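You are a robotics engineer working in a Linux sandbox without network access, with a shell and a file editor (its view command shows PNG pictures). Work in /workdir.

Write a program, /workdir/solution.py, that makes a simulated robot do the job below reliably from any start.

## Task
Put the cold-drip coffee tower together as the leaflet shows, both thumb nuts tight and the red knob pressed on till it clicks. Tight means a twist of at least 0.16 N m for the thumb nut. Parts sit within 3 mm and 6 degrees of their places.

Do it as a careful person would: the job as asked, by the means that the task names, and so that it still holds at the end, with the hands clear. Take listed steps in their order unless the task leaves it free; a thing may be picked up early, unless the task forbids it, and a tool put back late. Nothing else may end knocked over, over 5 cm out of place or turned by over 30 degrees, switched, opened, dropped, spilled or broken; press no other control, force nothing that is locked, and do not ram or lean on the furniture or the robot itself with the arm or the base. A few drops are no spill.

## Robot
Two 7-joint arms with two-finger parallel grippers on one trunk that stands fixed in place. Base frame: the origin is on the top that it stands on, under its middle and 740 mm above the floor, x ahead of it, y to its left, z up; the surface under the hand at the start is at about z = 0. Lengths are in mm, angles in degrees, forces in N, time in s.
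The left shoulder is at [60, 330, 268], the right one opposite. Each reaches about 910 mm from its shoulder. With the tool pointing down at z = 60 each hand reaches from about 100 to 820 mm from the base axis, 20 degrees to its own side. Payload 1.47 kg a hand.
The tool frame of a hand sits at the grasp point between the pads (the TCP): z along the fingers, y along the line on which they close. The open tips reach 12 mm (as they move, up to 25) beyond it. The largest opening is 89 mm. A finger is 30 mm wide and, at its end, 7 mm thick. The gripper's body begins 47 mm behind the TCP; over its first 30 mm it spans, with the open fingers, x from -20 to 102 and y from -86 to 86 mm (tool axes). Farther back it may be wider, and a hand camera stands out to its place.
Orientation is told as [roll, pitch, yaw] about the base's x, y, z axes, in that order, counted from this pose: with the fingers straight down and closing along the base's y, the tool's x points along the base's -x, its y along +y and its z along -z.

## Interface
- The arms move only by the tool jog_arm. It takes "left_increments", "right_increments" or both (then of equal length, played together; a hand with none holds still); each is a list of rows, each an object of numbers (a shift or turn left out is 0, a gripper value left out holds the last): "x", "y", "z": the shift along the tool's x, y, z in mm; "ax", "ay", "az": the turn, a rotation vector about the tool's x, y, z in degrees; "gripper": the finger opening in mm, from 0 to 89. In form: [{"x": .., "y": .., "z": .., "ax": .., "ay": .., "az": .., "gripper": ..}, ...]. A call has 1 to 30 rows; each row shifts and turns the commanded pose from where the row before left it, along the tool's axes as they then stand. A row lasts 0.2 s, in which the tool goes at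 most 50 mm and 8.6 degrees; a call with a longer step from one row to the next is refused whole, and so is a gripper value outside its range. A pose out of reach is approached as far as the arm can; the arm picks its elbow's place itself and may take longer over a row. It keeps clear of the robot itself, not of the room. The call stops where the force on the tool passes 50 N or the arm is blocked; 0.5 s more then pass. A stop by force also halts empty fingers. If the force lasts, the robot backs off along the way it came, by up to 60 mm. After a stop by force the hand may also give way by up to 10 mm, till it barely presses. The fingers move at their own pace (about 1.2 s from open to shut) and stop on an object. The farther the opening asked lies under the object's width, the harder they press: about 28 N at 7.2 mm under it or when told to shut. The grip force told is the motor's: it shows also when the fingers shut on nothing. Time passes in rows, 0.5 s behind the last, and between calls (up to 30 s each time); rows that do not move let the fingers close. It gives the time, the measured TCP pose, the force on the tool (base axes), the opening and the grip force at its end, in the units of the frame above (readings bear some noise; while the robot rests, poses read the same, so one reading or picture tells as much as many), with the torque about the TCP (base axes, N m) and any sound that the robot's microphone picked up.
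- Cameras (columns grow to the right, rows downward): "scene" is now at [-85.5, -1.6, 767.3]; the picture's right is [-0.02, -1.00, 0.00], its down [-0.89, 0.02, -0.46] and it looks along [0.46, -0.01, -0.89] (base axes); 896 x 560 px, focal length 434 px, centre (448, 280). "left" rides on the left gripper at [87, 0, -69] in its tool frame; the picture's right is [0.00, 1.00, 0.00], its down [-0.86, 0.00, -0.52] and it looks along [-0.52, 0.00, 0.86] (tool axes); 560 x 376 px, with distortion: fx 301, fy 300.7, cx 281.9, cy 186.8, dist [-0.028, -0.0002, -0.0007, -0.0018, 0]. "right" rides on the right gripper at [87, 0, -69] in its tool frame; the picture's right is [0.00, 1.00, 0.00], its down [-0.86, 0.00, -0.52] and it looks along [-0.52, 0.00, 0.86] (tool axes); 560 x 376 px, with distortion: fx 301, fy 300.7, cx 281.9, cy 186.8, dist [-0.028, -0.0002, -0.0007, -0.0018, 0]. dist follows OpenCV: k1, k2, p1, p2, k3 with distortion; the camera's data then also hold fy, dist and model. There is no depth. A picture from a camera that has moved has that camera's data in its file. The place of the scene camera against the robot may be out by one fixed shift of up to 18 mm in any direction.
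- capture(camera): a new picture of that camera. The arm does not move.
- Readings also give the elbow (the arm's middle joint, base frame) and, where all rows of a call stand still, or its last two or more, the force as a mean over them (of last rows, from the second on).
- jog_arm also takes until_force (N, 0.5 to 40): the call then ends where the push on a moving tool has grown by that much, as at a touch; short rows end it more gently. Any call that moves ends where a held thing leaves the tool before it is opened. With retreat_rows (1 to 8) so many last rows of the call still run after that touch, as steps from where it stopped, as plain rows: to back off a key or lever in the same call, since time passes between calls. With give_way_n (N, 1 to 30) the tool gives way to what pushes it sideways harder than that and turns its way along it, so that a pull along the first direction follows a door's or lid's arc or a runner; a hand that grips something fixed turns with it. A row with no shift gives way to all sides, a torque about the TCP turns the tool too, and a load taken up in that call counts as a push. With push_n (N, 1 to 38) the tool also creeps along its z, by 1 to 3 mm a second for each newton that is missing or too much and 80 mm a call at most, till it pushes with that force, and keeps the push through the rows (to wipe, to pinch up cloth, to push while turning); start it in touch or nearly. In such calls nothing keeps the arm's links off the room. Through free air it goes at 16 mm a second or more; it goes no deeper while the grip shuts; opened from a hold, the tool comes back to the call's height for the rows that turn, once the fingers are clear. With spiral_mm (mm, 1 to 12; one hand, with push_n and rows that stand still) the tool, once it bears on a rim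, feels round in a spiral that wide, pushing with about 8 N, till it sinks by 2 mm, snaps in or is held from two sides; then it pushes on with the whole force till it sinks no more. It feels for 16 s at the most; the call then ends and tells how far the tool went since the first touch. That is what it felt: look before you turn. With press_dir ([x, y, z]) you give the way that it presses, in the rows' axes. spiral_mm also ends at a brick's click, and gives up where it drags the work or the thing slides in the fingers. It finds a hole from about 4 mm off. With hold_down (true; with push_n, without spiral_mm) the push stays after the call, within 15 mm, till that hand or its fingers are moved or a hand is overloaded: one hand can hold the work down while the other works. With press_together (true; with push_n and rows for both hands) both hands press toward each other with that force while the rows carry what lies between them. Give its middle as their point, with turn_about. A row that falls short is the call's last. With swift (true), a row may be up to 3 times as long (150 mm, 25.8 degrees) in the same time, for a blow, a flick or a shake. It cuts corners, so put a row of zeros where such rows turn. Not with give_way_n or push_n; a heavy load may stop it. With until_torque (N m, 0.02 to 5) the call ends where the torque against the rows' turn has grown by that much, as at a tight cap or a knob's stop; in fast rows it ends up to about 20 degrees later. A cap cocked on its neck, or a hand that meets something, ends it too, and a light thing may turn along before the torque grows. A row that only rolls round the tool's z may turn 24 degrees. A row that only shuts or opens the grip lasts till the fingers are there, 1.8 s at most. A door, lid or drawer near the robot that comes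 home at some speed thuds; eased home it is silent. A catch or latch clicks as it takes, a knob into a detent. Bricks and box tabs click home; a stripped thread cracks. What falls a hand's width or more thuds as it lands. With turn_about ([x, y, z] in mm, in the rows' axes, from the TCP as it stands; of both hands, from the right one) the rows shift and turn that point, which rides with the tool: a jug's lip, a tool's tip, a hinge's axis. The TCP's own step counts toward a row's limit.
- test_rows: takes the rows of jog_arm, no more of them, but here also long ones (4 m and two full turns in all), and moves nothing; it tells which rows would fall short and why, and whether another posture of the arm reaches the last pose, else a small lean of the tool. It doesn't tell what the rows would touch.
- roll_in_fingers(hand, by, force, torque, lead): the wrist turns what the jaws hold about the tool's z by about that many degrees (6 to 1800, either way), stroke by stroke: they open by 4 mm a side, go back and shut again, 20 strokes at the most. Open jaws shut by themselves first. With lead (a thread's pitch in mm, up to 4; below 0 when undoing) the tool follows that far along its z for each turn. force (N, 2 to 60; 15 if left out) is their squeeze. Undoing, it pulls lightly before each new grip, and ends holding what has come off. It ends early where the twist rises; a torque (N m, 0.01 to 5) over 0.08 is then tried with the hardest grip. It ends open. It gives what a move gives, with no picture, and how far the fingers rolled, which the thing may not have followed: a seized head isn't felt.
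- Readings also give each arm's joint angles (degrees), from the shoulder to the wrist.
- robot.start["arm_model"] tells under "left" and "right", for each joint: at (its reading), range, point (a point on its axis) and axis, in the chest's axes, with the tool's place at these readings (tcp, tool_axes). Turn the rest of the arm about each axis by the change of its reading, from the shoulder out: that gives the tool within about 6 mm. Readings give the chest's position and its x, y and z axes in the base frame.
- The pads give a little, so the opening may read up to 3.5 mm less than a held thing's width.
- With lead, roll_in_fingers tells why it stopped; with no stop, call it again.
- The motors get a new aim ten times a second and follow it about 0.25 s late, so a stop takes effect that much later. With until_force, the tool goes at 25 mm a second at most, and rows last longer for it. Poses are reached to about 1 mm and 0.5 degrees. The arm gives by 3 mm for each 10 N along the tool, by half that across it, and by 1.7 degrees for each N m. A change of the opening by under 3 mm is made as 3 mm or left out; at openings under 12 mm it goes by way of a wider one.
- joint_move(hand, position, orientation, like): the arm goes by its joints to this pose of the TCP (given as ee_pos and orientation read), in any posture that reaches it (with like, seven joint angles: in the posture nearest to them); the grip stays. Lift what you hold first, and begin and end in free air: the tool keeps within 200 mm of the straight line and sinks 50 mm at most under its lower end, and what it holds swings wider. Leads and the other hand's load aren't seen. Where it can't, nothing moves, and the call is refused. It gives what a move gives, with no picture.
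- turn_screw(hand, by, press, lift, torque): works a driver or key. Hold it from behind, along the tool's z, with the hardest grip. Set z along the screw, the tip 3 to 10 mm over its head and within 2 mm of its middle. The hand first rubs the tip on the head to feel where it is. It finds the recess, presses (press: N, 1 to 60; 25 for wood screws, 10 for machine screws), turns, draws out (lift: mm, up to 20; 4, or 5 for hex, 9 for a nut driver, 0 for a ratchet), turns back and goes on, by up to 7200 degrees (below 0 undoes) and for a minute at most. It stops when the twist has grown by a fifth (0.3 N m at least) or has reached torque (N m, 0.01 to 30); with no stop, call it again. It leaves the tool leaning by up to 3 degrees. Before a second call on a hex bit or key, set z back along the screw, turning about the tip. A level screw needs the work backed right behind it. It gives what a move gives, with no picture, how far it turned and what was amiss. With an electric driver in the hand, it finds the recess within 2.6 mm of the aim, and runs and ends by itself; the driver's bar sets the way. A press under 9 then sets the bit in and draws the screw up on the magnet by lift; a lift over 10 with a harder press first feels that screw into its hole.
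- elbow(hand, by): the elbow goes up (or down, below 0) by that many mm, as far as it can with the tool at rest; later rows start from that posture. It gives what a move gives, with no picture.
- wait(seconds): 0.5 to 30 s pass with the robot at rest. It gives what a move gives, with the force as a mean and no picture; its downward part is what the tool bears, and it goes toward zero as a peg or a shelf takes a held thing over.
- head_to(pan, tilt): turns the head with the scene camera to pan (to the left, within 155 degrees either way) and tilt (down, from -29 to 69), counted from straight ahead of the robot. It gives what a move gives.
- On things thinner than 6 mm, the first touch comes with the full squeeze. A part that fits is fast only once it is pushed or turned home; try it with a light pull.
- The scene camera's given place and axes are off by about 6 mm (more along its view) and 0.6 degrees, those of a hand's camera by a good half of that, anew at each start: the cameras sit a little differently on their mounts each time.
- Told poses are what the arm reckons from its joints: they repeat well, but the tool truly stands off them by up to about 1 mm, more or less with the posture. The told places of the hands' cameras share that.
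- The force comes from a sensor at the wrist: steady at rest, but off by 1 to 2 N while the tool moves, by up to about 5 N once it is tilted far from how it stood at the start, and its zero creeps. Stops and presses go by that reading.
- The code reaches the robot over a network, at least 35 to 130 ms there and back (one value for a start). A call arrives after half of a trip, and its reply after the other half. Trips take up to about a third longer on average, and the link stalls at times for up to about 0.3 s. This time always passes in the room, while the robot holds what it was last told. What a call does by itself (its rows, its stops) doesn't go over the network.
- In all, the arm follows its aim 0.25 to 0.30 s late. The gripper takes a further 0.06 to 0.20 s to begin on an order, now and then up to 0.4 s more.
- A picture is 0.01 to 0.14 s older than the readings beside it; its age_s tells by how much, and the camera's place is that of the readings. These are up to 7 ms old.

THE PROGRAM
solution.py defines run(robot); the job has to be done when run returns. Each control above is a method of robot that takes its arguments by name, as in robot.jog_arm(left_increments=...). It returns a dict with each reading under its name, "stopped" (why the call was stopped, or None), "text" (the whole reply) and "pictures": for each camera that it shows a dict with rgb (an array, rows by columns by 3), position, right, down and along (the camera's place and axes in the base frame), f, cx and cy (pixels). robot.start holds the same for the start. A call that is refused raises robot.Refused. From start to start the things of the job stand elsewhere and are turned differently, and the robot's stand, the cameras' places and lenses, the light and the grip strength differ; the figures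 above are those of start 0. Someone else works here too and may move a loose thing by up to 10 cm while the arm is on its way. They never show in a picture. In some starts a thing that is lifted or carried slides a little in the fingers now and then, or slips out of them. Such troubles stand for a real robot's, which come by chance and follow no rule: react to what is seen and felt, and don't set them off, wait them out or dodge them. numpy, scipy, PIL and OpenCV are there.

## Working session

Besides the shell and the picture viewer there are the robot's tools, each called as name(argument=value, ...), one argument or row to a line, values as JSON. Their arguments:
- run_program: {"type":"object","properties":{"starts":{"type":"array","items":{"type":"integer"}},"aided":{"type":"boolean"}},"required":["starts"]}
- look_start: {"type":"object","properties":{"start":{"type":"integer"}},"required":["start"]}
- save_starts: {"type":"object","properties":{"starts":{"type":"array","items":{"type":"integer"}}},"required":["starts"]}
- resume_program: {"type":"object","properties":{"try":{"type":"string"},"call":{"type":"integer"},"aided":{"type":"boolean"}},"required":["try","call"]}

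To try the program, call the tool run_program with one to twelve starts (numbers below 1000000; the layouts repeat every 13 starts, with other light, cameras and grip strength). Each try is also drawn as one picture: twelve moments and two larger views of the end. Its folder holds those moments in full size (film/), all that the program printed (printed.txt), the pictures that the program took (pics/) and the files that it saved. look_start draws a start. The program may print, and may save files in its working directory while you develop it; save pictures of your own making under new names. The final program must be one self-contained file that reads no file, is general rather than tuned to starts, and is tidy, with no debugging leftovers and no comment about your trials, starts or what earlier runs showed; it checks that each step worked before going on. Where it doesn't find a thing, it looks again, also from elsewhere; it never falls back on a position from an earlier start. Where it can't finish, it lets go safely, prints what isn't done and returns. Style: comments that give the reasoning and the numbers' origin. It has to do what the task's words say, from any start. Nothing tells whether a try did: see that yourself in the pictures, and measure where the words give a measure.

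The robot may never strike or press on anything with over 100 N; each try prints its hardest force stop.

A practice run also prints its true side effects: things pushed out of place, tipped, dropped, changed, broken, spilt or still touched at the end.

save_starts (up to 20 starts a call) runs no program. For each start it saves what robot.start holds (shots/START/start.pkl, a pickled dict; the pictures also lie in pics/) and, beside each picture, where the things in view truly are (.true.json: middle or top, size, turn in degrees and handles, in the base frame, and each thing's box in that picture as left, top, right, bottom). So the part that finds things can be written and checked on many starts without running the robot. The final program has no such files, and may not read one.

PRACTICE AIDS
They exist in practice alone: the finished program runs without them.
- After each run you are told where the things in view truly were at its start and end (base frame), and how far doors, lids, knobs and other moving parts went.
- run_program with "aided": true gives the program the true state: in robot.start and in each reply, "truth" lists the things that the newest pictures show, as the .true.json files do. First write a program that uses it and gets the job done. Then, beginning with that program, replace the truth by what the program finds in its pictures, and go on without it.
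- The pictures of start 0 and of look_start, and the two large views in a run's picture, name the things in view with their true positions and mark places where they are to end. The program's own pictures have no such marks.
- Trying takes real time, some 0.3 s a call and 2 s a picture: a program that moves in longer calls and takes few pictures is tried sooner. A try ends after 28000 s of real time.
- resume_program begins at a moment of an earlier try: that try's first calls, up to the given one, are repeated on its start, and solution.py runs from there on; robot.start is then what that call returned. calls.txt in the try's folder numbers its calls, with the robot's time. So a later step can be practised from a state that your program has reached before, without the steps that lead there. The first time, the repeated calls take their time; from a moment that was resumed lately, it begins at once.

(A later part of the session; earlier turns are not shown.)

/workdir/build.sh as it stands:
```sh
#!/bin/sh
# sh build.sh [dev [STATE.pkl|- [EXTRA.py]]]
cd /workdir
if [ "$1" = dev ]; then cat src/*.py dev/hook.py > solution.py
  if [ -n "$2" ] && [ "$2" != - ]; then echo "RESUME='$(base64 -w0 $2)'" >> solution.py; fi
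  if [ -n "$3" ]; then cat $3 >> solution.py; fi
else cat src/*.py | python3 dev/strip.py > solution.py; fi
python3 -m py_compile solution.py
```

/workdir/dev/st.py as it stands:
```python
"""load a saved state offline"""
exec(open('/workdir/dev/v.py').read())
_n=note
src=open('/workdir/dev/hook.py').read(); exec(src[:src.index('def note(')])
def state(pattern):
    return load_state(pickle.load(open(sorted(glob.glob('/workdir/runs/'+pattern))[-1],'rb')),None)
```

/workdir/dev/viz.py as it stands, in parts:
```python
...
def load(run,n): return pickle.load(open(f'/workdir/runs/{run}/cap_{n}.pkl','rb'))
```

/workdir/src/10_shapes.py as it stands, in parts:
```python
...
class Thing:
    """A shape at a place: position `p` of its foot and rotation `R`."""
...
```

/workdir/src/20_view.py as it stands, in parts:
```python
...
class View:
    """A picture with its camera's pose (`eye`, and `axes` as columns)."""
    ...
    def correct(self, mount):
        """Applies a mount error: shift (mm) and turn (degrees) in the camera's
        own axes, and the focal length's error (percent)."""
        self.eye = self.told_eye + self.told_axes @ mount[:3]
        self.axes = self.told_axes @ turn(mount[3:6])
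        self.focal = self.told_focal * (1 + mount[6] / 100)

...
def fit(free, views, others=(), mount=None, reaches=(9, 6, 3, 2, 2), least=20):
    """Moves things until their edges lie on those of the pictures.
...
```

```bash
cd /workdir && cat > tmp/b296.py <<'E'
exec(open('/workdir/dev/st.py').read())
import json
j=state('032_start296/state_07_*'); base=j.base
for f in sorted(glob.glob('/workdir/runs/031_start296/pics/*.png')):
    n,c=f.split('/')[-1][:-4].split('_')
    if c=='scene' or not 452<=int(n)<=640: continue
    try: d=json.load(open(f[:-4]+'.json'))
    except Exception: continue
    d['rgb']=np.ascontiguousarray(cv2.imread(f)[:,:,::-1]); v=View(d); v.correct(j.arms[c=='right'].mount)
    r=[]
    for p,y in (((320.6,93),94.6),((313.7,87),89.1),((317,90),92)):
        b=Thing('base',(*p,0),y); r.append((fit([(b,(3,3,.3,.1,.1,2))],[v],[],reaches=(6,4,3,2,2))[0],b))
    s,b=max(r,key=first)
    if s>.2: print(n,c,round(s,2),b.p[:2],round(b.yaw,1))
E
python3 tmp/b296.py; sed -n 462,545p runs/031_start296/calls.txt | awk '{printf "%s:%s:%s ",$1,$2,substr($4,1,3)}'; echo; grep "stroke\|pull" runs/032_start296/log.txt | cut -c1-150
```

```text
457 left 0.66 [317.82  93.35] 94.5
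463 left 0.29 [317.59  94.58] 94.6
467 left 0.27 [317.52  94.31] 95.3
473 left 0.22 [318.8   94.76] 93.3
534 left 0.35 [311.12  86.99] 88.8
555 right 0.26 [316.47  83.88] 90.1
559 right 0.25 [313.04  86.35] 86.0
565 right 0.26 [313.99  84.92] 87.9
625 right 0.26 [314.84  85.57] 88.7
633 left 0.45 [310.16  84.47] 89.9
639 left 0.49 [312.65  84.62] 92.7
462:895.0:jog 463:896.4:jog 464:897.9:jog 465:901.4:jog 466:902.6:jog 467:905.6:jog 468:907.1:jog 469:908.3:jog 470:912.2:jog 471:913.9:jog 472:917.0:jog 473:918.4:jog 474:919.8:jog 475:924.1:jog 476:925.5:jog 477:928.6:jog 478:930.0:jog 479:931.5:jog 480:935.2:jog 481:936.5:jog 482:939.3:jog 483:940.7:jog 484:941.8:wai 485:943.2:jog 486:945.0:jog 487:948.5:jog 488:950.1:jog 489:951.7:jog 490:952.8:wai 491:952.9:cap 492:956.2:joi 493:958.0:joi 494:960.4:joi 495:961.9:joi 496:963.5:jog 497:965.0:jog 498:966.1:wai 499:966.2:cap 500:966.3:cap 501:968.5:jog 502:972.9:jog 503:974.4:jog 504:975.4:wai 505:975.5:cap 506:978.3:jog 507:980.9:jog 508:983.1:joi 509:984.6:joi 510:986.9:jog 511:987.9:wai 512:988.0:cap 513:993.0:jog 514:994.4:jog 515:995.5:wai 516:995.6:cap 517:998.1:jog 518:1000.8:jog 519:1002.0:jog 520:1003.5:jog 521:1004.5:wai 522:1004.6:cap 523:1005.5:jog 524:1006.6:jog 525:1009.0:jog 526:1012.8:joi 527:1014.2:jog 528:1015.3:wai 529:1015.4:cap 530:1017.2:jog 531:1019.4:jog 532:1020.8:jog 533:1022.0:jog 534:1025.5:jog 535:1026.5:jog 536:1029.6:jog 537:1031.0:jog 538:1032.5:jog 539:1036.7:jog 540:1038.2:jog 541:1041.3:jog 542:1042.7:jog 543:1043.9:jog 544:1048.3:jog 545:1049.6:jog 
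868 #91 stroke 0 False -138.30 [-0.49 -0.6  -0.62] [ 1.5 -2.9  0.4] [0.09 0.01 0.03]
878 #91 stroke 1 False -138.57 [-1.49 -0.8  -0.62] [-4.7  0.4  3.2] [0.04 0.02 0.04]
889 #91 stroke 2 False -138.34 [-0.99 -0.7  -0.32] [-4.2 -0.8  1. ] [-0.02  0.06  0.03]
900 #91 stroke 3 False -138.28 [-0.39 -0.9  -1.12] [-0.9  0.   2.3] [ 0.04 -0.01  0.04]
911 #91 stroke 4 False -138.56 [-0.69 -0.8  -1.52] [-2.7 -2.8 -0.2] [-0.05  0.03  0.04]
922 #91 stroke 5 False -138.23 [-1.29 -0.4  -0.72] [-4.3 -2.8 -0.3] [0.03 0.02 0.03]
934 #91 stroke 6 False -138.25 [-0.89 -0.7  -1.02] [-2.7 -3.2  0.2] [0.05 0.03 0.03]
944 #91 stroke 7 True -104.49 [ 0.21 -0.5  -0.72] [ 4.1 -1.4 -0.3] [ 0.15 -0.05 -0.02]
954 #91 pull -0.01 True 117.19 [-0.1  0.3  0.5] -0.17
957 #91 pulled [ 1.4 -2.4  0. ] 0.08
1034 #99 stroke 0 False -138.02 [-0.71  0.53 -0.32] [-0.5  3.6  0.6] [-0.09  0.02 -0.02]
1045 #99 stroke 1 False -138.23 [-0.71  0.83 -0.42] [ 1.3  3.1 -0.3] [-0.03  0.06 -0.02]
1056 #99 stroke 2 False -138.35 [-0.71  1.23 -0.52] [-1.9  2.1  0.9] [ 0.   -0.02 -0.02]
1066 #99 stroke 3 False -138.43 [-0.61  1.03 -0.42] [-1.7  2.8 -0.4] [-0.05  0.04 -0.02]
1078 #99 stroke 4 False -138.38 [-0.91  1.33 -0.72] [-1.6  4.3  0.9] [ 0.13  0.   -0.02]
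1090 #99 stroke 5 False -138.15 [-0.81  1.03 -0.52] [-3.   0.7  0.5] [ 0.09  0.02 -0.03]
1100 #99 stroke 6 False -138.13 [-0.81  0.63 -0.32] [-2.5  2.4  0.8] [ 0.13  0.01 -0.02]
1110 #99 stroke 7 True -102.69 [ 0.99 -0.87 -0.22] [-0.1 -2.6  0.1] [ 0.05  0.02 -0.1 ]
1120 #99 pull -0.07 True 116.58 [-0.1  0.5 -0.2] -0.08
1124 #99 pulled [0.  0.  0.1] 0.20
```

```bash
cd /workdir && sh build.sh; echo rc $?; wc solution.py; awk 'length>125' solution.py | head; grep -n "note(" solution.py | head; python3 -c "import ast;ast.parse(open('solution.py').read())"; diff tmp/final_030.py solution.py
```

```text
rc 0
  2348  15837 122620 solution.py
186,187c186,188
<     # The flange and column under one of its shoulders.
<     "column": [Solid("white", 0, 15, 64), Solid("white", 15, 200, 48), Solid("white", 200, 330, 70)],
---
>     # The flange and column under one of its shoulders, and the plugs at its back.
>     "column": [Solid("white", 0, 15, 64), Solid("white", 15, 200, 48), Solid("white", 200, 330, 70),
>                Solid("white", 10, 50, 6, half=(24, 18), at=(-74, 0))],
365a367,371
>     def edges(self):
>         """A picture that is 1 along sharp edges, and 0 in grain and soft shadows."""
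>         slope = np.dstack([cv2.Scharr(self.balanced(), cv2.CV_32F, *way) / 16 for way in ((1, 0), (0, 1))])
>         return cv2.GaussianBlur(np.clip(np.linalg.norm(slope, axis=2) / 20 - 0.25, 0, 1), (0, 0), 1.2)
> 
628a635,642
>     def laid(self, view, z, *images):
>         """Images that go with a view, as they fall on the cells of the level z."""
>         rows, columns = self.grid.shape[:2]
>         # The middles of blocks of 4 by 4 cells are projected, and the rest is interpolated.
>         coarse = view.project(self.grid[::4, ::4] + (1.5 * CELL, 1.5 * CELL, z))
>         px = cv2.resize(np.float32(coarse), None, fx=4, fy=4)[:rows, :columns]
>         return cv2.remap(np.dstack(images), px, None, cv2.INTER_LINEAR)
> 
632,639c646,647
<         rows, columns = self.grid.shape[:2]
<         # The middles of blocks of 4 by 4 cells are projected, and the rest is interpolated.
<         coarse = self.grid[::4, ::4] + (1.5 * CELL, 1.5 * CELL, z)
<         votes = np.zeros((rows, columns, 2), np.float32)
<         for view, mask in zip(self.views, masks):
<             px = cv2.resize(np.float32(view.project(coarse)), None, fx=4, fy=4)[:rows, :columns]
<             odds = np.dstack([view.odds(colour) * mask, view.odds("table") * mask])
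<             votes += cv2.remap(odds, px, None, cv2.INTER_LINEAR)
---
>         votes = sum(self.laid(view, z, view.odds(colour) * mask, view.odds("table") * mask)
>                     for view, mask in zip(self.views, masks))
641a650,659
>     def clutter(self, known):
>         """For each cell, how thick the edges lie within 10 mm that no known thing explains.
>         Square roots are averaged, so that little comes of what only a few views show."""
>         roots, says = 0, 1
>         for view in self.views:
>             mask = 1 - cv2.dilate(view.cover(known + view.near), np.ones((9, 9)))
>             edges, seen = cv2.split(cv2.GaussianBlur(self.laid(view, 8, view.edges() * mask, mask), (0, 0), 10 / CELL))
>             roots, says = roots + seen * np.sqrt(edges / np.maximum(seen, 0.3)), says + seen
>         return (roots / says) ** 2
> 
739,741c757
<         slope = np.dstack([cv2.Scharr(view.balanced(), cv2.CV_32F, *way) / 16 for way in ((1, 0), (0, 1))])
<         edges = cv2.GaussianBlur(np.clip(np.linalg.norm(slope, axis=2) / 20 - 0.25, 0, 1), (0, 0), 1.2)
<         odds = sum(map(view.odds, colours))
---
>         odds, edges = sum(map(view.odds, colours)), view.edges()
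885c901
<         self.balked = []  # poses that it has fallen short of
---
>         self.balked = []  # postures that it has fallen short of
939,942c955,958
<     def may_balk(self, pose):
<         """Whether a pose bends shoulder, elbow and wrist within 15 degrees of one that it has fallen short of."""
<         pairs = [(self.solve(*pose), self.solve(*failed)) for failed in self.balked]
<         return any(a is not None and b is not None and np.abs(a - b)[1::2].max() < 15 for a, b in pairs)
---
>     def may_balk(self, poses, within=15):
>         """Whether one of the poses bends shoulder, elbow and wrist within so many degrees of a posture that failed."""
>         pairs = itertools.product([self.solve(*pose) for pose in poses if self.balked], self.balked)
>         return any(a is not None and b is not None and np.abs(a - b)[1::2].max() < within for a, b in pairs)
1002a1019,1023
>             if "out of reach" in self.link.now["text"] and length(self.pose[0] - self.aim[0]) > 3:
>                 # The robot keeps more room round its own body than is known here; the call has ended early.
>                 self.balked.append(self.solve(*poses[-1]))
>                 self.aim = self.pose
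>                 break
1015c1036
<         self.balked.append((p, R))
---
>         self.balked.append(self.solve(p, R))
1261c1282
<             if self.way_gap(arm, [(p, R)], arm.skin()) > 10 and not arm.may_balk((p, R)):
---
>             if self.way_gap(arm, [(p, R)], arm.skin()) > 10 and not arm.may_balk([(p, R)]):
1529c1550
<                          + 12 * grasp.arm.may_balk(way[-1]))
---
>                          + 12 * grasp.arm.may_balk((way[0], way[-1])))
1536a1558,1559
>             if arm.may_balk((ways[k][0], ways[k][-1]), within=7):
>                 continue
1553a1577
>         choices = [grasps]
1555c1579
<             # Of the two sides, the one from which the hand has less far to tilt to stand it up.
---
>             # First the side from which the hand has less far to tilt to stand it up; the other only gets it out.
1557,1558c1581,1586
<             grasps = [grasp for grasp, need in zip(grasps, needs) if need < min(needs) + 20]
<         return self.best_grasp(grasps, lambda grasp: self.way_to(thing, grasp), [thing, *under], but, least)
---
>             choices.insert(0, [grasp for grasp, need in zip(grasps, needs) if need < min(needs) + 20])
>         for choice in choices:
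>             best = self.best_grasp(choice, lambda grasp: self.way_to(thing, grasp), [thing, *under], but, least)
>             if np.isfinite(best.score):
>                 break
>         return best
1735,1737c1763,1766
<             # A touch in the last 3 mm is a fingertip on what the part lies on.
<             if arm.move(way[-2::-1], step=5, touch=TOUCH) and length(arm.pose[0] - way[0][0]) > 3:
<                 # This counts as a second try, as the same grasp would meet it again.
---
>             touched = arm.move(way[-2::-1], step=5, touch=TOUCH)
>             # A touch in the last 3 mm is a fingertip on what the part lies on; in free air 5 mm still grip.
>             if length(arm.pose[0] - way[0][0]) > (3 if touched else 5):
>                 # This counts as a second try, as the same grasp would end there again.
1739c1768
<                 raise Trouble(f"the hand met something on its way to the {thing.kind}")
---
>                 raise Trouble(f"the hand didn't get all the way to the {thing.kind}")
2172a2202,2218
>     def likely_spots(self, kind):
>         """Where on the table a fallen part may be: first where something unknown shows, then where its colour does."""
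>         views = [view for more in self.rounds() for view in more]
>         chart = Map(views)
>         clutter = chart.clutter(self.things()) * (depth_in(self.table, chart.grid) > 30)
>         # The shadows of known things give up to 0.23, a part 0.3 to 0.6, even one that mirrors the table.
>         strays = chart.grid[clutter > 0.26][np.argsort(-clutter[clutter > 0.26])] + 20 * UP
>         space = Space(kind, views, self.things(), (-100, -700, -3), (950, 700, 80), 6.0)
>         # Off the table and round the arms' white flanges there is nothing to be had.
>         flanges = np.min([thing.distance(space.grid) for thing in self.fixed[1:]], axis=0)
>         space.colour[(depth_in(self.table, space.grid) < 0) | (flanges < 35)] = -1
>         spots = []
>         for spot in [*strays, *(part.middle for part in space.poses(30))]:
>             if all(length(spot - other) > 100 for other in spots):
>                 spots.append(spot)
>         return spots[:4]
> 
2174c2220
<         """Looks under where a part was last, then wherever on the table its colour shows."""
---
>         """Looks under where a part was last, then all over the table."""
2184,2193c2230
<         views = [view for more in self.rounds() for view in more]
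<         space = Space(kind, views, self.things(), (-100, -700, -3), (950, 700, 80), 6.0)
<         # Off the table and round the arms' white flanges there is nothing to be had.
<         flanges = np.min([thing.distance(space.grid) for thing in self.fixed[1:]], axis=0)
<         space.colour[(depth_in(self.table, space.grid) < 0) | (flanges < 35)] = -1
<         spots = []
<         for part in space.poses(30):
<             if all(length(part.middle - spot) > 100 for spot in spots):
<                 spots.append(part.middle)
<         return any(self.examine(kind, spot) for spot in spots[:3])
---
>         return any(self.examine(kind, spot) for spot in self.likely_spots(kind))
2273c2310
<         """Goes through the steps; it gives up on one after six troubles or twelve grasps."""
---
>         """Goes through the steps; it gives up on one after eight troubles or sixteen grasps."""
2275c2312
<         while self.done < len(STEPS) and troubles[self.done] < 6 and sum(self.tried.values()) < 12:
---
>         while self.done < len(STEPS) and troubles[self.done] < 8 and sum(self.tried.values()) < 16:
```

run_program(
  starts=[308,309,310,311,312,313,314,315,316,317,318,319],
)

```text
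start 308: the program ran to its end; ended at 1265 s after 686 calls; force stops 0; side effects: none; picture: runs/036_start308/film.png
truly, at the start (base frame, mm): tower base middle [290.0, 0.0, 109.0], turned -75.0 degrees; glass carafe middle [443.0, 50.0, 31.0], turned 20.0 degrees; drip funnel middle [115.0, -44.0, 9.0], turned 168.0 degrees; walnut shelf middle [315.0, 269.0, 5.0], turned 77.0 degrees; grounds cylinder middle [440.0, 208.0, 29.0], turned -143.0 degrees; stemmed filter middle [220.0, 242.0, 36.0], turned -150.0 degrees; spreader dish middle [124.0, 68.0, 8.0], turned -1.0 degrees; beech shelf middle [271.0, -192.0, 5.0], turned -105.0 degrees; water tank middle [121.0, -200.0, 39.0], turned 113.0 degrees; drip valve middle [433.0, -235.0, 60.0], turned -81.0 degrees; tank lid middle [105.0, -147.0, 8.0], turned -138.0 degrees; thumb nut middle [351.0, -323.0, 9.0], turned -159.0 degrees; thumb nut middle [117.0, 122.0, 9.0], turned 9.0 degrees; valve knob middle [397.0, -49.0, 8.0], turned 158.0 degrees; draining holder middle [427.0, -195.0, 16.0], turned -81.0 degrees; leaflet middle [639.0, 82.0, 133.0], turned -95.0 degrees
truly, at the end (base frame, mm): tower base middle [290.0, 0.0, 109.0], turned -76.0 degrees; glass carafe middle [290.0, 1.0, 47.0], turned 50.0 degrees; drip funnel middle [290.0, 1.0, 80.0], turned -172.0 degrees; walnut shelf middle [290.0, 0.0, 123.0], turned -76.0 degrees; grounds cylinder middle [291.0, -1.0, 127.0], turned 178.0 degrees; spreader dish middle [291.0, -2.0, 158.0], turned -21.0 degrees; beech shelf middle [290.0, 1.0, 201.0], turned -76.0 degrees; water tank middle [290.0, 1.0, 225.0], turned 123.0 degrees; drip valve middle [290.0, 1.0, 232.0], turned -32.0 degrees; tank lid middle [290.0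, 1.0, 265.0], turned -157.0 degrees; thumb nut middle [276.0, 56.0, 215.0], turned -115.0 degrees; thumb nut middle [304.0, -56.0, 215.0], turned 2.0 degrees; valve knob middle [290.0, 1.0, 284.0], turned -180.0 degrees
The tower is built, both nuts are tight and the knob has clicked.

start 309: the program ran to its end; ended at 1449 s after 780 calls; force stops 0; side effects: none; picture: runs/036_start309/film.png
truly, at the start (base frame, mm): tower base middle [321.0, 93.0, 109.0], turned -86.0 degrees; glass carafe middle [323.0, 482.0, 31.0], turned -22.0 degrees; drip funnel middle [155.0, 105.0, 9.0], turned -149.0 degrees; walnut shelf middle [218.0, 290.0, 5.0], turned 120.0 degrees; grounds cylinder middle [451.0, 147.0, 29.0], turned 108.0 degrees; stemmed filter middle [48.0, 242.0, 36.0], turned 155.0 degrees; spreader dish middle [425.0, 309.0, 8.0], turned 102.0 degrees; beech shelf middle [249.0, -128.0, 5.0], turned -98.0 degrees; water tank middle [259.0, -85.0, 49.0], turned -33.0 degrees; drip valve middle [412.0, -135.0, 60.0], turned -102.0 degrees; tank lid middle [112.0, -92.0, 8.0], turned -116.0 degrees; thumb nut middle [454.0, 75.0, 9.0], turned 53.0 degrees; thumb nut middle [412.0, -218.0, 9.0], turned -68.0 degrees; valve knob middle [207.0, 42.0, 8.0], turned -62.0 degrees; leaflet middle [658.0, 75.0, 133.0], turned -87.0 degrees; draining holder middle [421.0, -95.0, 16.0], turned -102.0 degrees
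truly, at the end (base frame, mm): tower base middle [321.0, 93.0, 109.0], turned -86.0 degrees; glass carafe middle [321.0, 92.0, 47.0], turned -176.0 degrees; drip funnel middle [321.0, 92.0, 80.0], turned -149.0 degrees; walnut shelf middle [321.0, 93.0, 123.0], turned -86.0 degrees; grounds cylinder middle [322.0, 92.0, 127.0], turned 98.0 degrees; spreader dish middle [323.0, 92.0, 158.0], turned 61.0 degrees; beech shelf middle [322.0, 93.0, 201.0], turned -86.0 degrees; water tank middle [321.0, 93.0, 225.0], turned -11.0 degrees; drip valve middle [321.0, 93.0, 232.0], turned -72.0 degrees; tank lid middle [321.0, 92.0, 265.0], turned -104.0 degrees; thumb nut middle [325.0, 35.0, 215.0], turned 17.0 degrees; thumb nut middle [317.0, 151.0, 215.0], turned -42.0 degrees; valve knob middle [321.0, 93.0, 284.0], turned -73.0 degrees
At the beech: the beech slipped out of the fingers.
The tower is built, both nuts are tight and the knob has clicked.

start 310: the program ran to its end; ended at 1323 s after 711 calls; force stops 0; side effects: none; picture: runs/036_start310/film.png
truly, at the start (base frame, mm): tower base middle [338.0, 185.0, 109.0], turned -10.0 degrees; glass carafe middle [197.0, 365.0, 31.0], turned 92.0 degrees; drip funnel middle [133.0, 83.0, 9.0], turned 35.0 degrees; walnut shelf middle [462.0, 403.0, 5.0], turned 174.0 degrees; grounds cylinder middle [195.0, 275.0, 29.0], turned -172.0 degrees; stemmed filter middle [373.0, 302.0, 36.0], turned 96.0 degrees; spreader dish middle [57.0, 173.0, 8.0], turned -71.0 degrees; beech shelf middle [225.0, -14.0, 5.0], turned -97.0 degrees; water tank middle [125.0, -157.0, 39.0], turned 83.0 degrees; drip valve middle [387.0, -66.0, 60.0], turned -99.0 degrees; tank lid middle [209.0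, -148.0, 8.0], turned -4.0 degrees; thumb nut middle [313.0, 30.0, 9.0], turned -103.0 degrees; thumb nut middle [353.0, -158.0, 9.0], turned -19.0 degrees; valve knob middle [397.0, -121.0, 8.0], turned 153.0 degrees; draining holder middle [393.0, -26.0, 16.0], turned -99.0 degrees; leaflet middle [652.0, 15.0, 133.0], turned -100.0 degrees
truly, at the end (base frame, mm): tower base middle [338.0, 185.0, 109.0], turned -10.0 degrees; glass carafe middle [339.0, 185.0, 47.0], turned -149.0 degrees; drip funnel middle [339.0, 185.0, 80.0], turned 124.0 degrees; walnut shelf middle [338.0, 185.0, 123.0], turned 170.0 degrees; grounds cylinder middle [338.0, 185.0, 127.0], turned -141.0 degrees; stemmed filter middle [338.0, 185.0, 138.0], turned 81.0 degrees; spreader dish middle [338.0, 185.0, 158.0], turned -28.0 degrees; beech shelf middle [337.0, 185.0, 201.0], turned 170.0 degrees; water tank middle [337.0, 186.0, 225.0], turned 133.0 degrees; drip valve middle [337.0, 186.0, 232.0], turned -80.0 degrees; tank lid middle [337.0, 186.0, 265.0], turned 7.0 degrees; thumb nut middle [395.0, 174.0, 215.0], turned -113.0 degrees; thumb nut middle [281.0, 195.0, 215.0], turned 2.0 degrees; valve knob middle [337.0, 186.0, 284.0], turned 133.0 degrees
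The tower is built, both nuts are tight and the knob has clicked.

start 311: the program ran to its end; ended at 1636 s after 800 calls; force stops 0; side effects: none; picture: runs/036_start311/film.png
truly, at the start (base frame, mm): tower base middle [310.0, 3.0, 109.0], turned 152.0 degrees; glass carafe middle [143.0, 216.0, 31.0], turned 101.0 degrees; drip funnel middle [239.0, -221.0, 9.0], turned 37.0 degrees; walnut shelf middle [467.0, 147.0, 5.0], turned 91.0 degrees; grounds cylinder middle [353.0, 301.0, 29.0], turned -95.0 degrees; stemmed filter middle [240.0, 201.0, 36.0], turned 149.0 degrees; spreader dish middle [330.0, 206.0, 8.0], turned -160.0 degrees; beech shelf middle [319.0, -185.0, 5.0], turned -90.0 degrees; water tank middle [157.0, 37.0, 39.0], turned 80.0 degrees; drip valve middle [450.0, -252.0, 60.0], turned -71.0 degrees; tank lid middle [131.0, -67.0, 8.0], turned 48.0 degrees; thumb nut middle [458.0, -16.0, 9.0], turned 82.0 degrees; thumb nut middle [481.0, 33.0, 9.0], turned -140.0 degrees; valve knob middle [191.0, -300.0, 8.0], turned -88.0 degrees; draining holder middle [437.0, -214.0, 16.0], turned -71.0 degrees; leaflet middle [630.0, 30.0, 133.0], turned -95.0 degrees
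truly, at the end (base frame, mm): tower base middle [310.0, 3.0, 109.0], turned 152.0 degrees; glass carafe middle [310.0, 4.0, 47.0], turned -10.0 degrees; drip funnel middle [309.0, 4.0, 80.0], turned 127.0 degrees; walnut shelf middle [310.0, 3.0, 123.0], turned 152.0 degrees; grounds cylinder middle [311.0, 2.0, 127.0], turned -136.0 degrees; stemmed filter middle [312.0, 2.0, 138.0], turned 138.0 degrees; spreader dish middle [311.0, 2.0, 158.0], turned 170.0 degrees; beech shelf middle [310.0, 3.0, 201.0], turned -28.0 degrees; water tank middle [310.0, 4.0, 225.0], turned 80.0 degrees; drip valve middle [311.0, 4.0, 232.0], turned -31.0 degrees; tank lid middle [311.0, 4.0, 265.0], turned 78.0 degrees; thumb nut middle [361.0, -24.0, 215.0], turned 51.0 degrees; thumb nut middle [259.0, 30.0, 215.0], turned 114.0 degrees; valve knob middle [311.0, 4.0, 284.0], turned -19.0 degrees
At the carafe: the hand didn't get all the way to the carafe.
The tower is built, both nuts are tight and the knob has clicked.

start 312: the program ran to its end; ended at 1237 s after 660 calls; force stops 0; side effects: none; picture: runs/036_start312/film.png
truly, at the start (base frame, mm): tower base middle [350.0, 20.0, 109.0], turned -1.0 degrees; glass carafe middle [299.0, 352.0, 31.0], turned 104.0 degrees; drip funnel middle [331.0, -118.0, 9.0], turned -163.0 degrees; walnut shelf middle [419.0, 277.0, 5.0], turned -105.0 degrees; grounds cylinder middle [365.0, 130.0, 29.0], turned -6.0 degrees; stemmed filter middle [88.0, 128.0, 36.0], turned -76.0 degrees; spreader dish middle [197.0, -19.0, 8.0], turned -46.0 degrees; beech shelf middle [294.0, -271.0, 5.0], turned -128.0 degrees; water tank middle [201.0, -282.0, 39.0], turned -125.0 degrees; drip valve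 middle [416.0, -207.0, 60.0], turned -115.0 degrees; tank lid middle [171.0, -132.0, 8.0], turned 64.0 degrees; thumb nut middle [152.0, 199.0, 9.0], turned 23.0 degrees; thumb nut middle [527.0, -265.0, 9.0], turned -122.0 degrees; valve knob middle [275.0, 144.0, 8.0], turned -122.0 degrees; leaflet middle [655.0, 76.0, 133.0], turned -100.0 degrees; draining holder middle [433.0, -171.0, 16.0], turned -115.0 degrees
truly, at the end (base frame, mm): tower base middle [350.0, 20.0, 109.0], turned -1.0 degrees; glass carafe middle [350.0, 20.0, 47.0], turned 124.0 degrees; drip funnel middle [351.0, 20.0, 80.0], turned -173.0 degrees; walnut shelf middle [350.0, 19.0, 123.0], turned 179.0 degrees; grounds cylinder middle [350.0, 19.0, 127.0], turned -16.0 degrees; stemmed filter middle [350.0, 19.0, 138.0], turned -44.0 degrees; spreader dish middle [351.0, 18.0, 158.0], turned -46.0 degrees; beech shelf middle [350.0, 20.0, 201.0], turned 179.0 degrees; water tank middle [350.0, 20.0, 225.0], turned -95.0 degrees; drip valve middle [351.0, 20.0, 232.0], turned -85.0 degrees; tank lid middle [351.0, 19.0, 265.0], turned -25.0 degrees; thumb nut middle [292.0, 20.0, 215.0], turned 4.0 degrees; thumb nut middle [408.0, 19.0, 215.0], turned -103.0 degrees; valve knob middle [351.0, 20.0, 284.0], turned -131.0 degrees
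The tower is built, both nuts are tight and the knob has clicked.

start 313: the program ran to its end; ended at 1622 s after 843 calls; force stops 0; side effects: none; picture: runs/036_start313/film.png
truly, at the start (base frame, mm): tower base middle [331.0, -3.0, 109.0], turned -89.0 degrees; glass carafe middle [375.0, 135.0, 31.0], turned -95.0 degrees; drip funnel middle [470.0, 74.0, 9.0], turned 78.0 degrees; walnut shelf middle [300.0, 274.0, 5.0], turned 107.0 degrees; grounds cylinder middle [462.0, 240.0, 29.0], turned -66.0 degrees; spreader dish middle [213.0, 51.0, 8.0], turned 176.0 degrees; beech shelf middle [312.0, -369.0, 5.0], turned -144.0 degrees; water tank middle [473.0, -104.0, 39.0], turned -95.0 degrees; drip valve middle [386.0, -242.0, 60.0], turned -88.0 degrees; tank lid middle [165.0, -120.0, 8.0], turned 94.0 degrees; thumb nut middle [90.0, 225.0, 9.0], turned 78.0 degrees; thumb nut middle [218.0, 126.0, 9.0], turned 28.0 degrees; valve knob middle [58.0, -201.0, 8.0], turned 75.0 degrees; draining holder middle [385.0, -202.0, 16.0], turned -88.0 degrees; leaflet middle [659.0, 17.0, 133.0], turned -79.0 degrees
truly, at the end (base frame, mm): tower base middle [332.0, -3.0, 109.0], turned -89.0 degrees; glass carafe middle [333.0, -2.0, 47.0], turned -95.0 degrees; drip funnel middle [333.0, -2.0, 80.0], turned 98.0 degrees; walnut shelf middle [333.0, -3.0, 123.0], turned 91.0 degrees; grounds cylinder middle [333.0, -4.0, 127.0], turned -106.0 degrees; stemmed filter middle [334.0, -4.0, 138.0], turned 119.0 degrees; spreader dish middle [334.0, -4.0, 158.0], turned 173.0 degrees; beech shelf middle [333.0, -3.0, 201.0], turned -90.0 degrees; water tank middle [332.0, -4.0, 225.0], turned -75.0 degrees; drip valve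 middle [332.0, -4.0, 232.0], turned -51.0 degrees; tank lid middle [331.0, -3.0, 265.0], turned 83.0 degrees; thumb nut middle [332.0, 55.0, 215.0], turned 50.0 degrees; thumb nut middle [333.0, -61.0, 215.0], turned -14.0 degrees; valve knob middle [332.0, -4.0, 284.0], turned 83.0 degrees
At the dish: the dish slipped out of the fingers.
At the valve: the valve slipped out of the fingers.
At the lid: the lid slipped out of the fingers.
The tower is built, both nuts are tight and the knob has clicked.

start 314: the program ran to its end; ended at 1369 s after 741 calls; force stops 0; side effects: none; picture: runs/036_start314/film.png
truly, at the start (base frame, mm): tower base middle [290.0, -49.0, 109.0], turned -78.0 degrees; glass carafe middle [382.0, 110.0, 31.0], turned 47.0 degrees; drip funnel middle [350.0, 250.0, 9.0], turned -114.0 degrees; walnut shelf middle [517.0, 233.0, 5.0], turned 141.0 degrees; grounds cylinder middle [155.0, 163.0, 29.0], turned 25.0 degrees; stemmed filter middle [235.0, 158.0, 36.0], turned -159.0 degrees; spreader dish middle [77.0, -85.0, 8.0], turned 74.0 degrees; beech shelf middle [288.0, -239.0, 5.0], turned -101.0 degrees; water tank middle [239.0, -224.0, 39.0], turned 38.0 degrees; drip valve middle [382.0, -288.0, 60.0], turned -89.0 degrees; tank lid middle [126.0, -209.0, 8.0], turned 131.0 degrees; thumb nut middle [436.0, -104.0, 9.0], turned -25.0 degrees; valve knob middle [428.0, -153.0, 8.0], turned -4.0 degrees; leaflet middle [619.0, -145.0, 133.0], turned -85.0 degrees; draining holder middle [381.0, -248.0, 16.0], turned -89.0 degrees
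truly, at the end (base frame, mm): tower base middle [290.0, -50.0, 109.0], turned -78.0 degrees; glass carafe middle [290.0, -49.0, 47.0], turned 67.0 degrees; drip funnel middle [290.0, -50.0, 80.0], turned 144.0 degrees; walnut shelf middle [291.0, -50.0, 123.0], turned 102.0 degrees; grounds cylinder middle [291.0, -51.0, 127.0], turned 15.0 degrees; stemmed filter middle [291.0, -50.0, 138.0], turned 180.0 degrees; spreader dish middle [291.0, -50.0, 158.0], turned 54.0 degrees; beech shelf middle [291.0, -50.0, 201.0], turned -78.0 degrees; water tank middle [291.0, -50.0, 225.0], turned 29.0 degrees; drip valve middle [291.0, -50.0, 232.0], turned -49.0 degrees; tank lid middle [291.0, -50.0, 265.0], turned 135.0 degrees; thumb nut middle [303.0, -106.0, 215.0], turned -36.0 degrees; thumb nut middle [278.0, 7.0, 215.0], turned 7.0 degrees; valve knob middle [291.0, -50.0, 284.0], turned 15.0 degrees
At the funnel: the fingers didn't close on the funnel.
The tower is built, both nuts are tight and the knob has clicked.

start 315: the program ran to its end; ended at 1450 s after 739 calls; force stops 0; side effects: none; picture: runs/036_start315/film.png
truly, at the start (base frame, mm): tower base middle [500.0, 71.0, 109.0], turned 55.0 degrees; glass carafe middle [317.0, 186.0, 31.0], turned -153.0 degrees; drip funnel middle [625.0, -135.0, 9.0], turned 82.0 degrees; walnut shelf middle [265.0, -24.0, 5.0], turned -3.0 degrees; grounds cylinder middle [151.0, 60.0, 29.0], turned -113.0 degrees; stemmed filter middle [278.0, -247.0, 36.0], turned 18.0 degrees; spreader dish middle [257.0, 96.0, 8.0], turned 149.0 degrees; beech shelf middle [492.0, -144.0, 5.0], turned -161.0 degrees; water tank middle [777.0, 20.0, 39.0], turned 75.0 degrees; drip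 valve middle [714.0, 137.0, 60.0], turned -5.0 degrees; tank lid middle [715.0, -79.0, 8.0], turned 116.0 degrees; thumb nut middle [631.0, 6.0, 9.0], turned -94.0 degrees; thumb nut middle [294.0, -113.0, 9.0], turned -120.0 degrees; valve knob middle [618.0, -78.0, 8.0], turned 83.0 degrees; leaflet middle [431.0, 357.0, 133.0], turned -3.0 degrees; draining holder middle [675.0, 140.0, 16.0], turned -5.0 degrees
truly, at the end (base frame, mm): tower base middle [500.0, 71.0, 109.0], turned 55.0 degrees; glass carafe middle [500.0, 71.0, 47.0], turned -104.0 degrees; drip funnel middle [501.0, 72.0, 80.0], turned 53.0 degrees; walnut shelf middle [500.0, 71.0, 123.0], turned 55.0 degrees; grounds cylinder middle [501.0, 72.0, 127.0], turned -34.0 degrees; spreader dish middle [501.0, 72.0, 158.0], turned 122.0 degrees; beech shelf middle [500.0, 71.0, 201.0], turned -125.0 degrees; water tank middle [500.0, 71.0, 225.0], turned 65.0 degrees; drip valve middle [500.0, 71.0, 232.0], turned -15.0 degrees; tank lid middle [500.0, 71.0, 265.0], turned 136.0 degrees; thumb nut middle [467.0, 23.0, 215.0], turned -115.0 degrees; thumb nut middle [533.0, 119.0, 215.0], turned -104.0 degrees; valve knob middle [500.0, 71.0, 284.0], turned 106.0 degrees
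At the cylinder: the fingers didn't close on the cylinder.
At the dish: the dish slipped out of the fingers.
At the nut: the nut slipped out of the fingers.
The tower is built, both nuts are tight and the knob has clicked.

start 316: the program ran to its end; ended at 1392 s after 758 calls; force stops 0; side effects: none; picture: runs/036_start316/film.png
truly, at the start (base frame, mm): tower base middle [220.0, 86.0, 109.0], turned -6.0 degrees; glass carafe middle [299.0, 416.0, 31.0], turned -19.0 degrees; drip funnel middle [385.0, 87.0, 9.0], turned -88.0 degrees; walnut shelf middle [247.0, 260.0, 5.0], turned -86.0 degrees; grounds cylinder middle [248.0, -28.0, 29.0], turned -25.0 degrees; stemmed filter middle [406.0, 279.0, 36.0], turned -65.0 degrees; spreader dish middle [39.0, -117.0, 8.0], turned 175.0 degrees; beech shelf middle [194.0, -142.0, 5.0], turned -173.0 degrees; water tank middle [227.0, -116.0, 49.0], turned 71.0 degrees; drip valve middle [334.0, -170.0, 60.0], turned -90.0 degrees; tank lid middle [248.0, -238.0, 8.0], turned -175.0 degrees; thumb nut middle [402.0, -71.0, 9.0], turned 7.0 degrees; thumb nut middle [165.0, 252.0, 9.0], turned -124.0 degrees; valve knob middle [161.0, -23.0, 8.0], turned -106.0 degrees; leaflet middle [602.0, -50.0, 133.0], turned -82.0 degrees; draining holder middle [333.0, -130.0, 16.0], turned -90.0 degrees
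truly, at the end (base frame, mm): tower base middle [220.0, 85.0, 109.0], turned -6.0 degrees; glass carafe middle [220.0, 85.0, 47.0], turned -79.0 degrees; drip funnel middle [221.0, 84.0, 80.0], turned -88.0 degrees; walnut shelf middle [220.0, 85.0, 123.0], turned -6.0 degrees; grounds cylinder middle [220.0, 85.0, 127.0], turned -15.0 degrees; stemmed filter middle [220.0, 86.0, 138.0], turned -115.0 degrees; spreader dish middle [220.0, 86.0, 158.0], turned 139.0 degrees; beech shelf middle [220.0, 86.0, 201.0], turned 174.0 degrees; water tank middle [220.0, 85.0, 225.0], turned 81.0 degrees; drip valve middle [220.0, 86.0, 232.0], turned -49.0 degrees; tank lid middle [221.0, 86.0, 265.0], turned -136.0 degrees; thumb nut middle [278.0, 80.0, 215.0], turned 11.0 degrees; thumb nut middle [162.0, 91.0, 215.0], turned 165.0 degrees; valve knob middle [220.0, 86.0, 284.0], turned -156.0 degrees
The tower is built, both nuts are tight and the knob has clicked.

start 317: the program ran to its end; ended at 1318 s after 700 calls; force stops 0; side effects: none; picture: runs/036_start317/film.png
truly, at the start (base frame, mm): tower base middle [339.0, 189.0, 109.0], turned -88.0 degrees; drip funnel middle [225.0, 271.0, 9.0], turned 179.0 degrees; walnut shelf middle [464.0, 215.0, 5.0], turned 104.0 degrees; grounds cylinder middle [488.0, 489.0, 29.0], turned -30.0 degrees; stemmed filter middle [370.0, 462.0, 36.0], turned -168.0 degrees; spreader dish middle [288.0, 372.0, 8.0], turned -132.0 degrees; beech shelf middle [287.0, -55.0, 5.0], turned -78.0 degrees; water tank middle [364.0, 364.0, 39.0], turned -112.0 degrees; drip valve middle [388.0, -30.0, 60.0], turned -92.0 degrees; tank lid middle [134.0, -65.0, 8.0], turned -25.0 degrees; thumb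 nut middle [459.0, 97.0, 9.0], turned 6.0 degrees; thumb nut middle [147.0, 233.0, 9.0], turned -125.0 degrees; valve knob middle [57.0, 129.0, 8.0], turned -98.0 degrees; draining holder middle [389.0, 10.0, 16.0], turned -92.0 degrees; leaflet middle [659.0, 146.0, 133.0], turned -82.0 degrees
truly, at the end (base frame, mm): tower base middle [340.0, 189.0, 109.0], turned -88.0 degrees; glass carafe middle [340.0, 189.0, 47.0], turned 80.0 degrees; drip funnel middle [341.0, 190.0, 80.0], turned 99.0 degrees; walnut shelf middle [340.0, 189.0, 123.0], turned 92.0 degrees; grounds cylinder middle [341.0, 189.0, 127.0], turned -90.0 degrees; stemmed filter middle [341.0, 189.0, 138.0], turned 143.0 degrees; spreader dish middle [341.0, 189.0, 158.0], turned 178.0 degrees; beech shelf middle [340.0, 189.0, 201.0], turned -88.0 degrees; water tank middle [341.0, 190.0, 225.0], turned -152.0 degrees; drip valve middle [341.0, 190.0, 232.0], turned -72.0 degrees; tank lid middle [341.0, 190.0, 265.0], turned 25.0 degrees; thumb nut middle [342.0, 131.0, 215.0], turned 1.0 degrees; thumb nut middle [338.0, 247.0, 215.0], turned -106.0 degrees; valve knob middle [341.0, 190.0, 284.0], turned -60.0 degrees
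The tower is built, both nuts are tight and the knob has clicked.

start 318: the program ran to its end; ended at 1259 s after 672 calls; force stops 0; side effects: none; picture: runs/036_start318/film.png
truly, at the start (base frame, mm): tower base middle [324.0, -56.0, 109.0], turned -90.0 degrees; glass carafe middle [148.0, 113.0, 31.0], turned 1.0 degrees; drip funnel middle [179.0, -4.0, 9.0], turned 138.0 degrees; walnut shelf middle [463.0, 201.0, 5.0], turned -104.0 degrees; grounds cylinder middle [427.0, 65.0, 29.0], turned -97.0 degrees; stemmed filter middle [295.0, 274.0, 36.0], turned -32.0 degrees; spreader dish middle [478.0, -41.0, 8.0], turned 97.0 degrees; beech shelf middle [302.0, -237.0, 5.0], turned -88.0 degrees; water tank middle [461.0, -186.0, 39.0], turned 159.0 degrees; drip valve middle [380.0, -271.0, 60.0], turned -89.0 degrees; tank lid middle [190.0, -352.0, 8.0], turned -164.0 degrees; thumb nut middle [347.0, -361.0, 9.0], turned -74.0 degrees; thumb nut middle [180.0, -227.0, 9.0], turned 125.0 degrees; valve knob middle [57.0, -76.0, 8.0], turned -73.0 degrees; leaflet middle [645.0, -101.0, 133.0], turned -83.0 degrees; draining holder middle [380.0, -231.0, 16.0], turned -89.0 degrees
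truly, at the end (base frame, mm): tower base middle [324.0, -56.0, 109.0], turned -90.0 degrees; glass carafe middle [324.0, -56.0, 47.0], turned 12.0 degrees; drip funnel middle [325.0, -56.0, 80.0], turned 128.0 degrees; walnut shelf middle [324.0, -57.0, 123.0], turned -90.0 degrees; grounds cylinder middle [325.0, -58.0, 127.0], turned -115.0 degrees; spreader dish middle [325.0, -58.0, 158.0], turned 97.0 degrees; beech shelf middle [325.0, -56.0, 201.0], turned -90.0 degrees; water tank middle [325.0, -56.0, 225.0], turned -170.0 degrees; drip valve middle [325.0, -55.0, 232.0], turned -49.0 degrees; tank lid middle [325.0, -56.0, 265.0], turned -94.0 degrees; thumb nut middle [324.0, 2.0, 215.0], turned -30.0 degrees; thumb nut middle [324.0, -114.0, 215.0], turned 99.0 degrees; valve knob middle [325.0, -55.0, 284.0], turned 27.0 degrees
The tower is built, both nuts are tight and the knob has clicked.

start 319: the program ran to its end; ended at 1166 s after 625 calls; force stops 0; side effects: none; picture: runs/036_start319/film.png
truly, at the start (base frame, mm): tower base middle [325.0, 50.0, 109.0], turned -90.0 degrees; glass carafe middle [412.0, 215.0, 31.0], turned -36.0 degrees; drip funnel middle [376.0, 380.0, 9.0], turned 98.0 degrees; walnut shelf middle [295.0, 249.0, 5.0], turned -90.0 degrees; grounds cylinder middle [216.0, 259.0, 29.0], turned 172.0 degrees; stemmed filter middle [453.0, 351.0, 36.0], turned 80.0 degrees; spreader dish middle [67.0, 80.0, 8.0], turned 32.0 degrees; beech shelf middle [210.0, -237.0, 5.0], turned -34.0 degrees; water tank middle [174.0, 100.0, 39.0], turned 136.0 degrees; drip valve middle [368.0, -178.0, 60.0], turned -95.0 degrees; tank lid middle [458.0, 20.0, 8.0], turned -92.0 degrees; thumb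 nut middle [197.0, 10.0, 9.0], turned 165.0 degrees; thumb nut middle [244.0, -75.0, 9.0], turned 31.0 degrees; draining holder middle [371.0, -138.0, 16.0], turned -95.0 degrees; leaflet middle [637.0, 37.0, 133.0], turned -97.0 degrees
truly, at the end (base frame, mm): tower base middle [324.0, 50.0, 109.0], turned -91.0 degrees; glass carafe middle [324.0, 50.0, 47.0], turned -76.0 degrees; drip funnel middle [324.0, 49.0, 80.0], turned 28.0 degrees; walnut shelf middle [324.0, 50.0, 123.0], turned -91.0 degrees; grounds cylinder middle [324.0, 49.0, 127.0], turned 121.0 degrees; stemmed filter middle [325.0, 48.0, 138.0], turned 30.0 degrees; spreader dish middle [324.0, 49.0, 158.0], turned 42.0 degrees; beech shelf middle [324.0, 50.0, 201.0], turned 89.0 degrees; water tank middle [324.0, 50.0, 225.0], turned 107.0 degrees; drip valve middle [325.0, 51.0, 232.0], turned -64.0 degrees; tank lid middle [325.0, 51.0, 265.0], turned -72.0 degrees; thumb nut middle [325.0, 108.0, 215.0], turned 139.0 degrees; thumb nut middle [323.0, -8.0, 215.0], turned 35.0 degrees; valve knob middle [325.0, 51.0, 284.0], turned -94.0 degrees
The tower is built, both nuts are tight and the knob has clicked.
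```

```bash
cd /workdir && cp solution.py tmp/final_036.py && ls runs/036_start308 runs/036_start308/film && cat dev/sum.py && python3 dev/sum.py 036 | head -60
```

```text
runs/036_start308:
calls.txt
film
film.png
pics
printed.txt
solution.py

runs/036_start308/film:
00_0s.png
01_47s.png
02_94s.png
03_174s.png
04_281s.png
05_418s.png
06_543s.png
07_667s.png
08_822s.png
09_981s.png
10_1089s.png
11_1265s.png
"""one line of insertions per run, and the troubles"""
exec(open('/workdir/dev/v.py').read())
for run in sorted(glob.glob('/workdir/runs/%s*'%sys.argv[1])):
    run=run.split('/')[-1]; out=''; low=''
    for i,what,kind,l in events(run):
        w=l.split()
        if what=='place': out+=' | '+kind[:4]
        if what=='rest': out+=' | R'
        if what=='down': out+=' %.0f'%float(w[4])
        if what=='eased': out+=' e%.0f'%float(w[3])
        if what=='press': out+=' P'+w[3]
        if what=='TROUBLE': out+=' !'+w[0]
        if what in('hover','held','check') and float(w[3])<.5: low+=' %s:%s#%d %s'%(what,kind,i,w[3])
    print(run[-3:],out,'\n     low:',low)Traceback (most recent call last):
  File "/workdir/dev/sum.py", line 5, in <module>
    for i,what,kind,l in events(run):
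                         ~~~~~~^^^^^
  File "<string>", line 63, in events
FileNotFoundError: [Errno 2] No such file or directory: '/workdir/runs/036_start308/log.txt'
```

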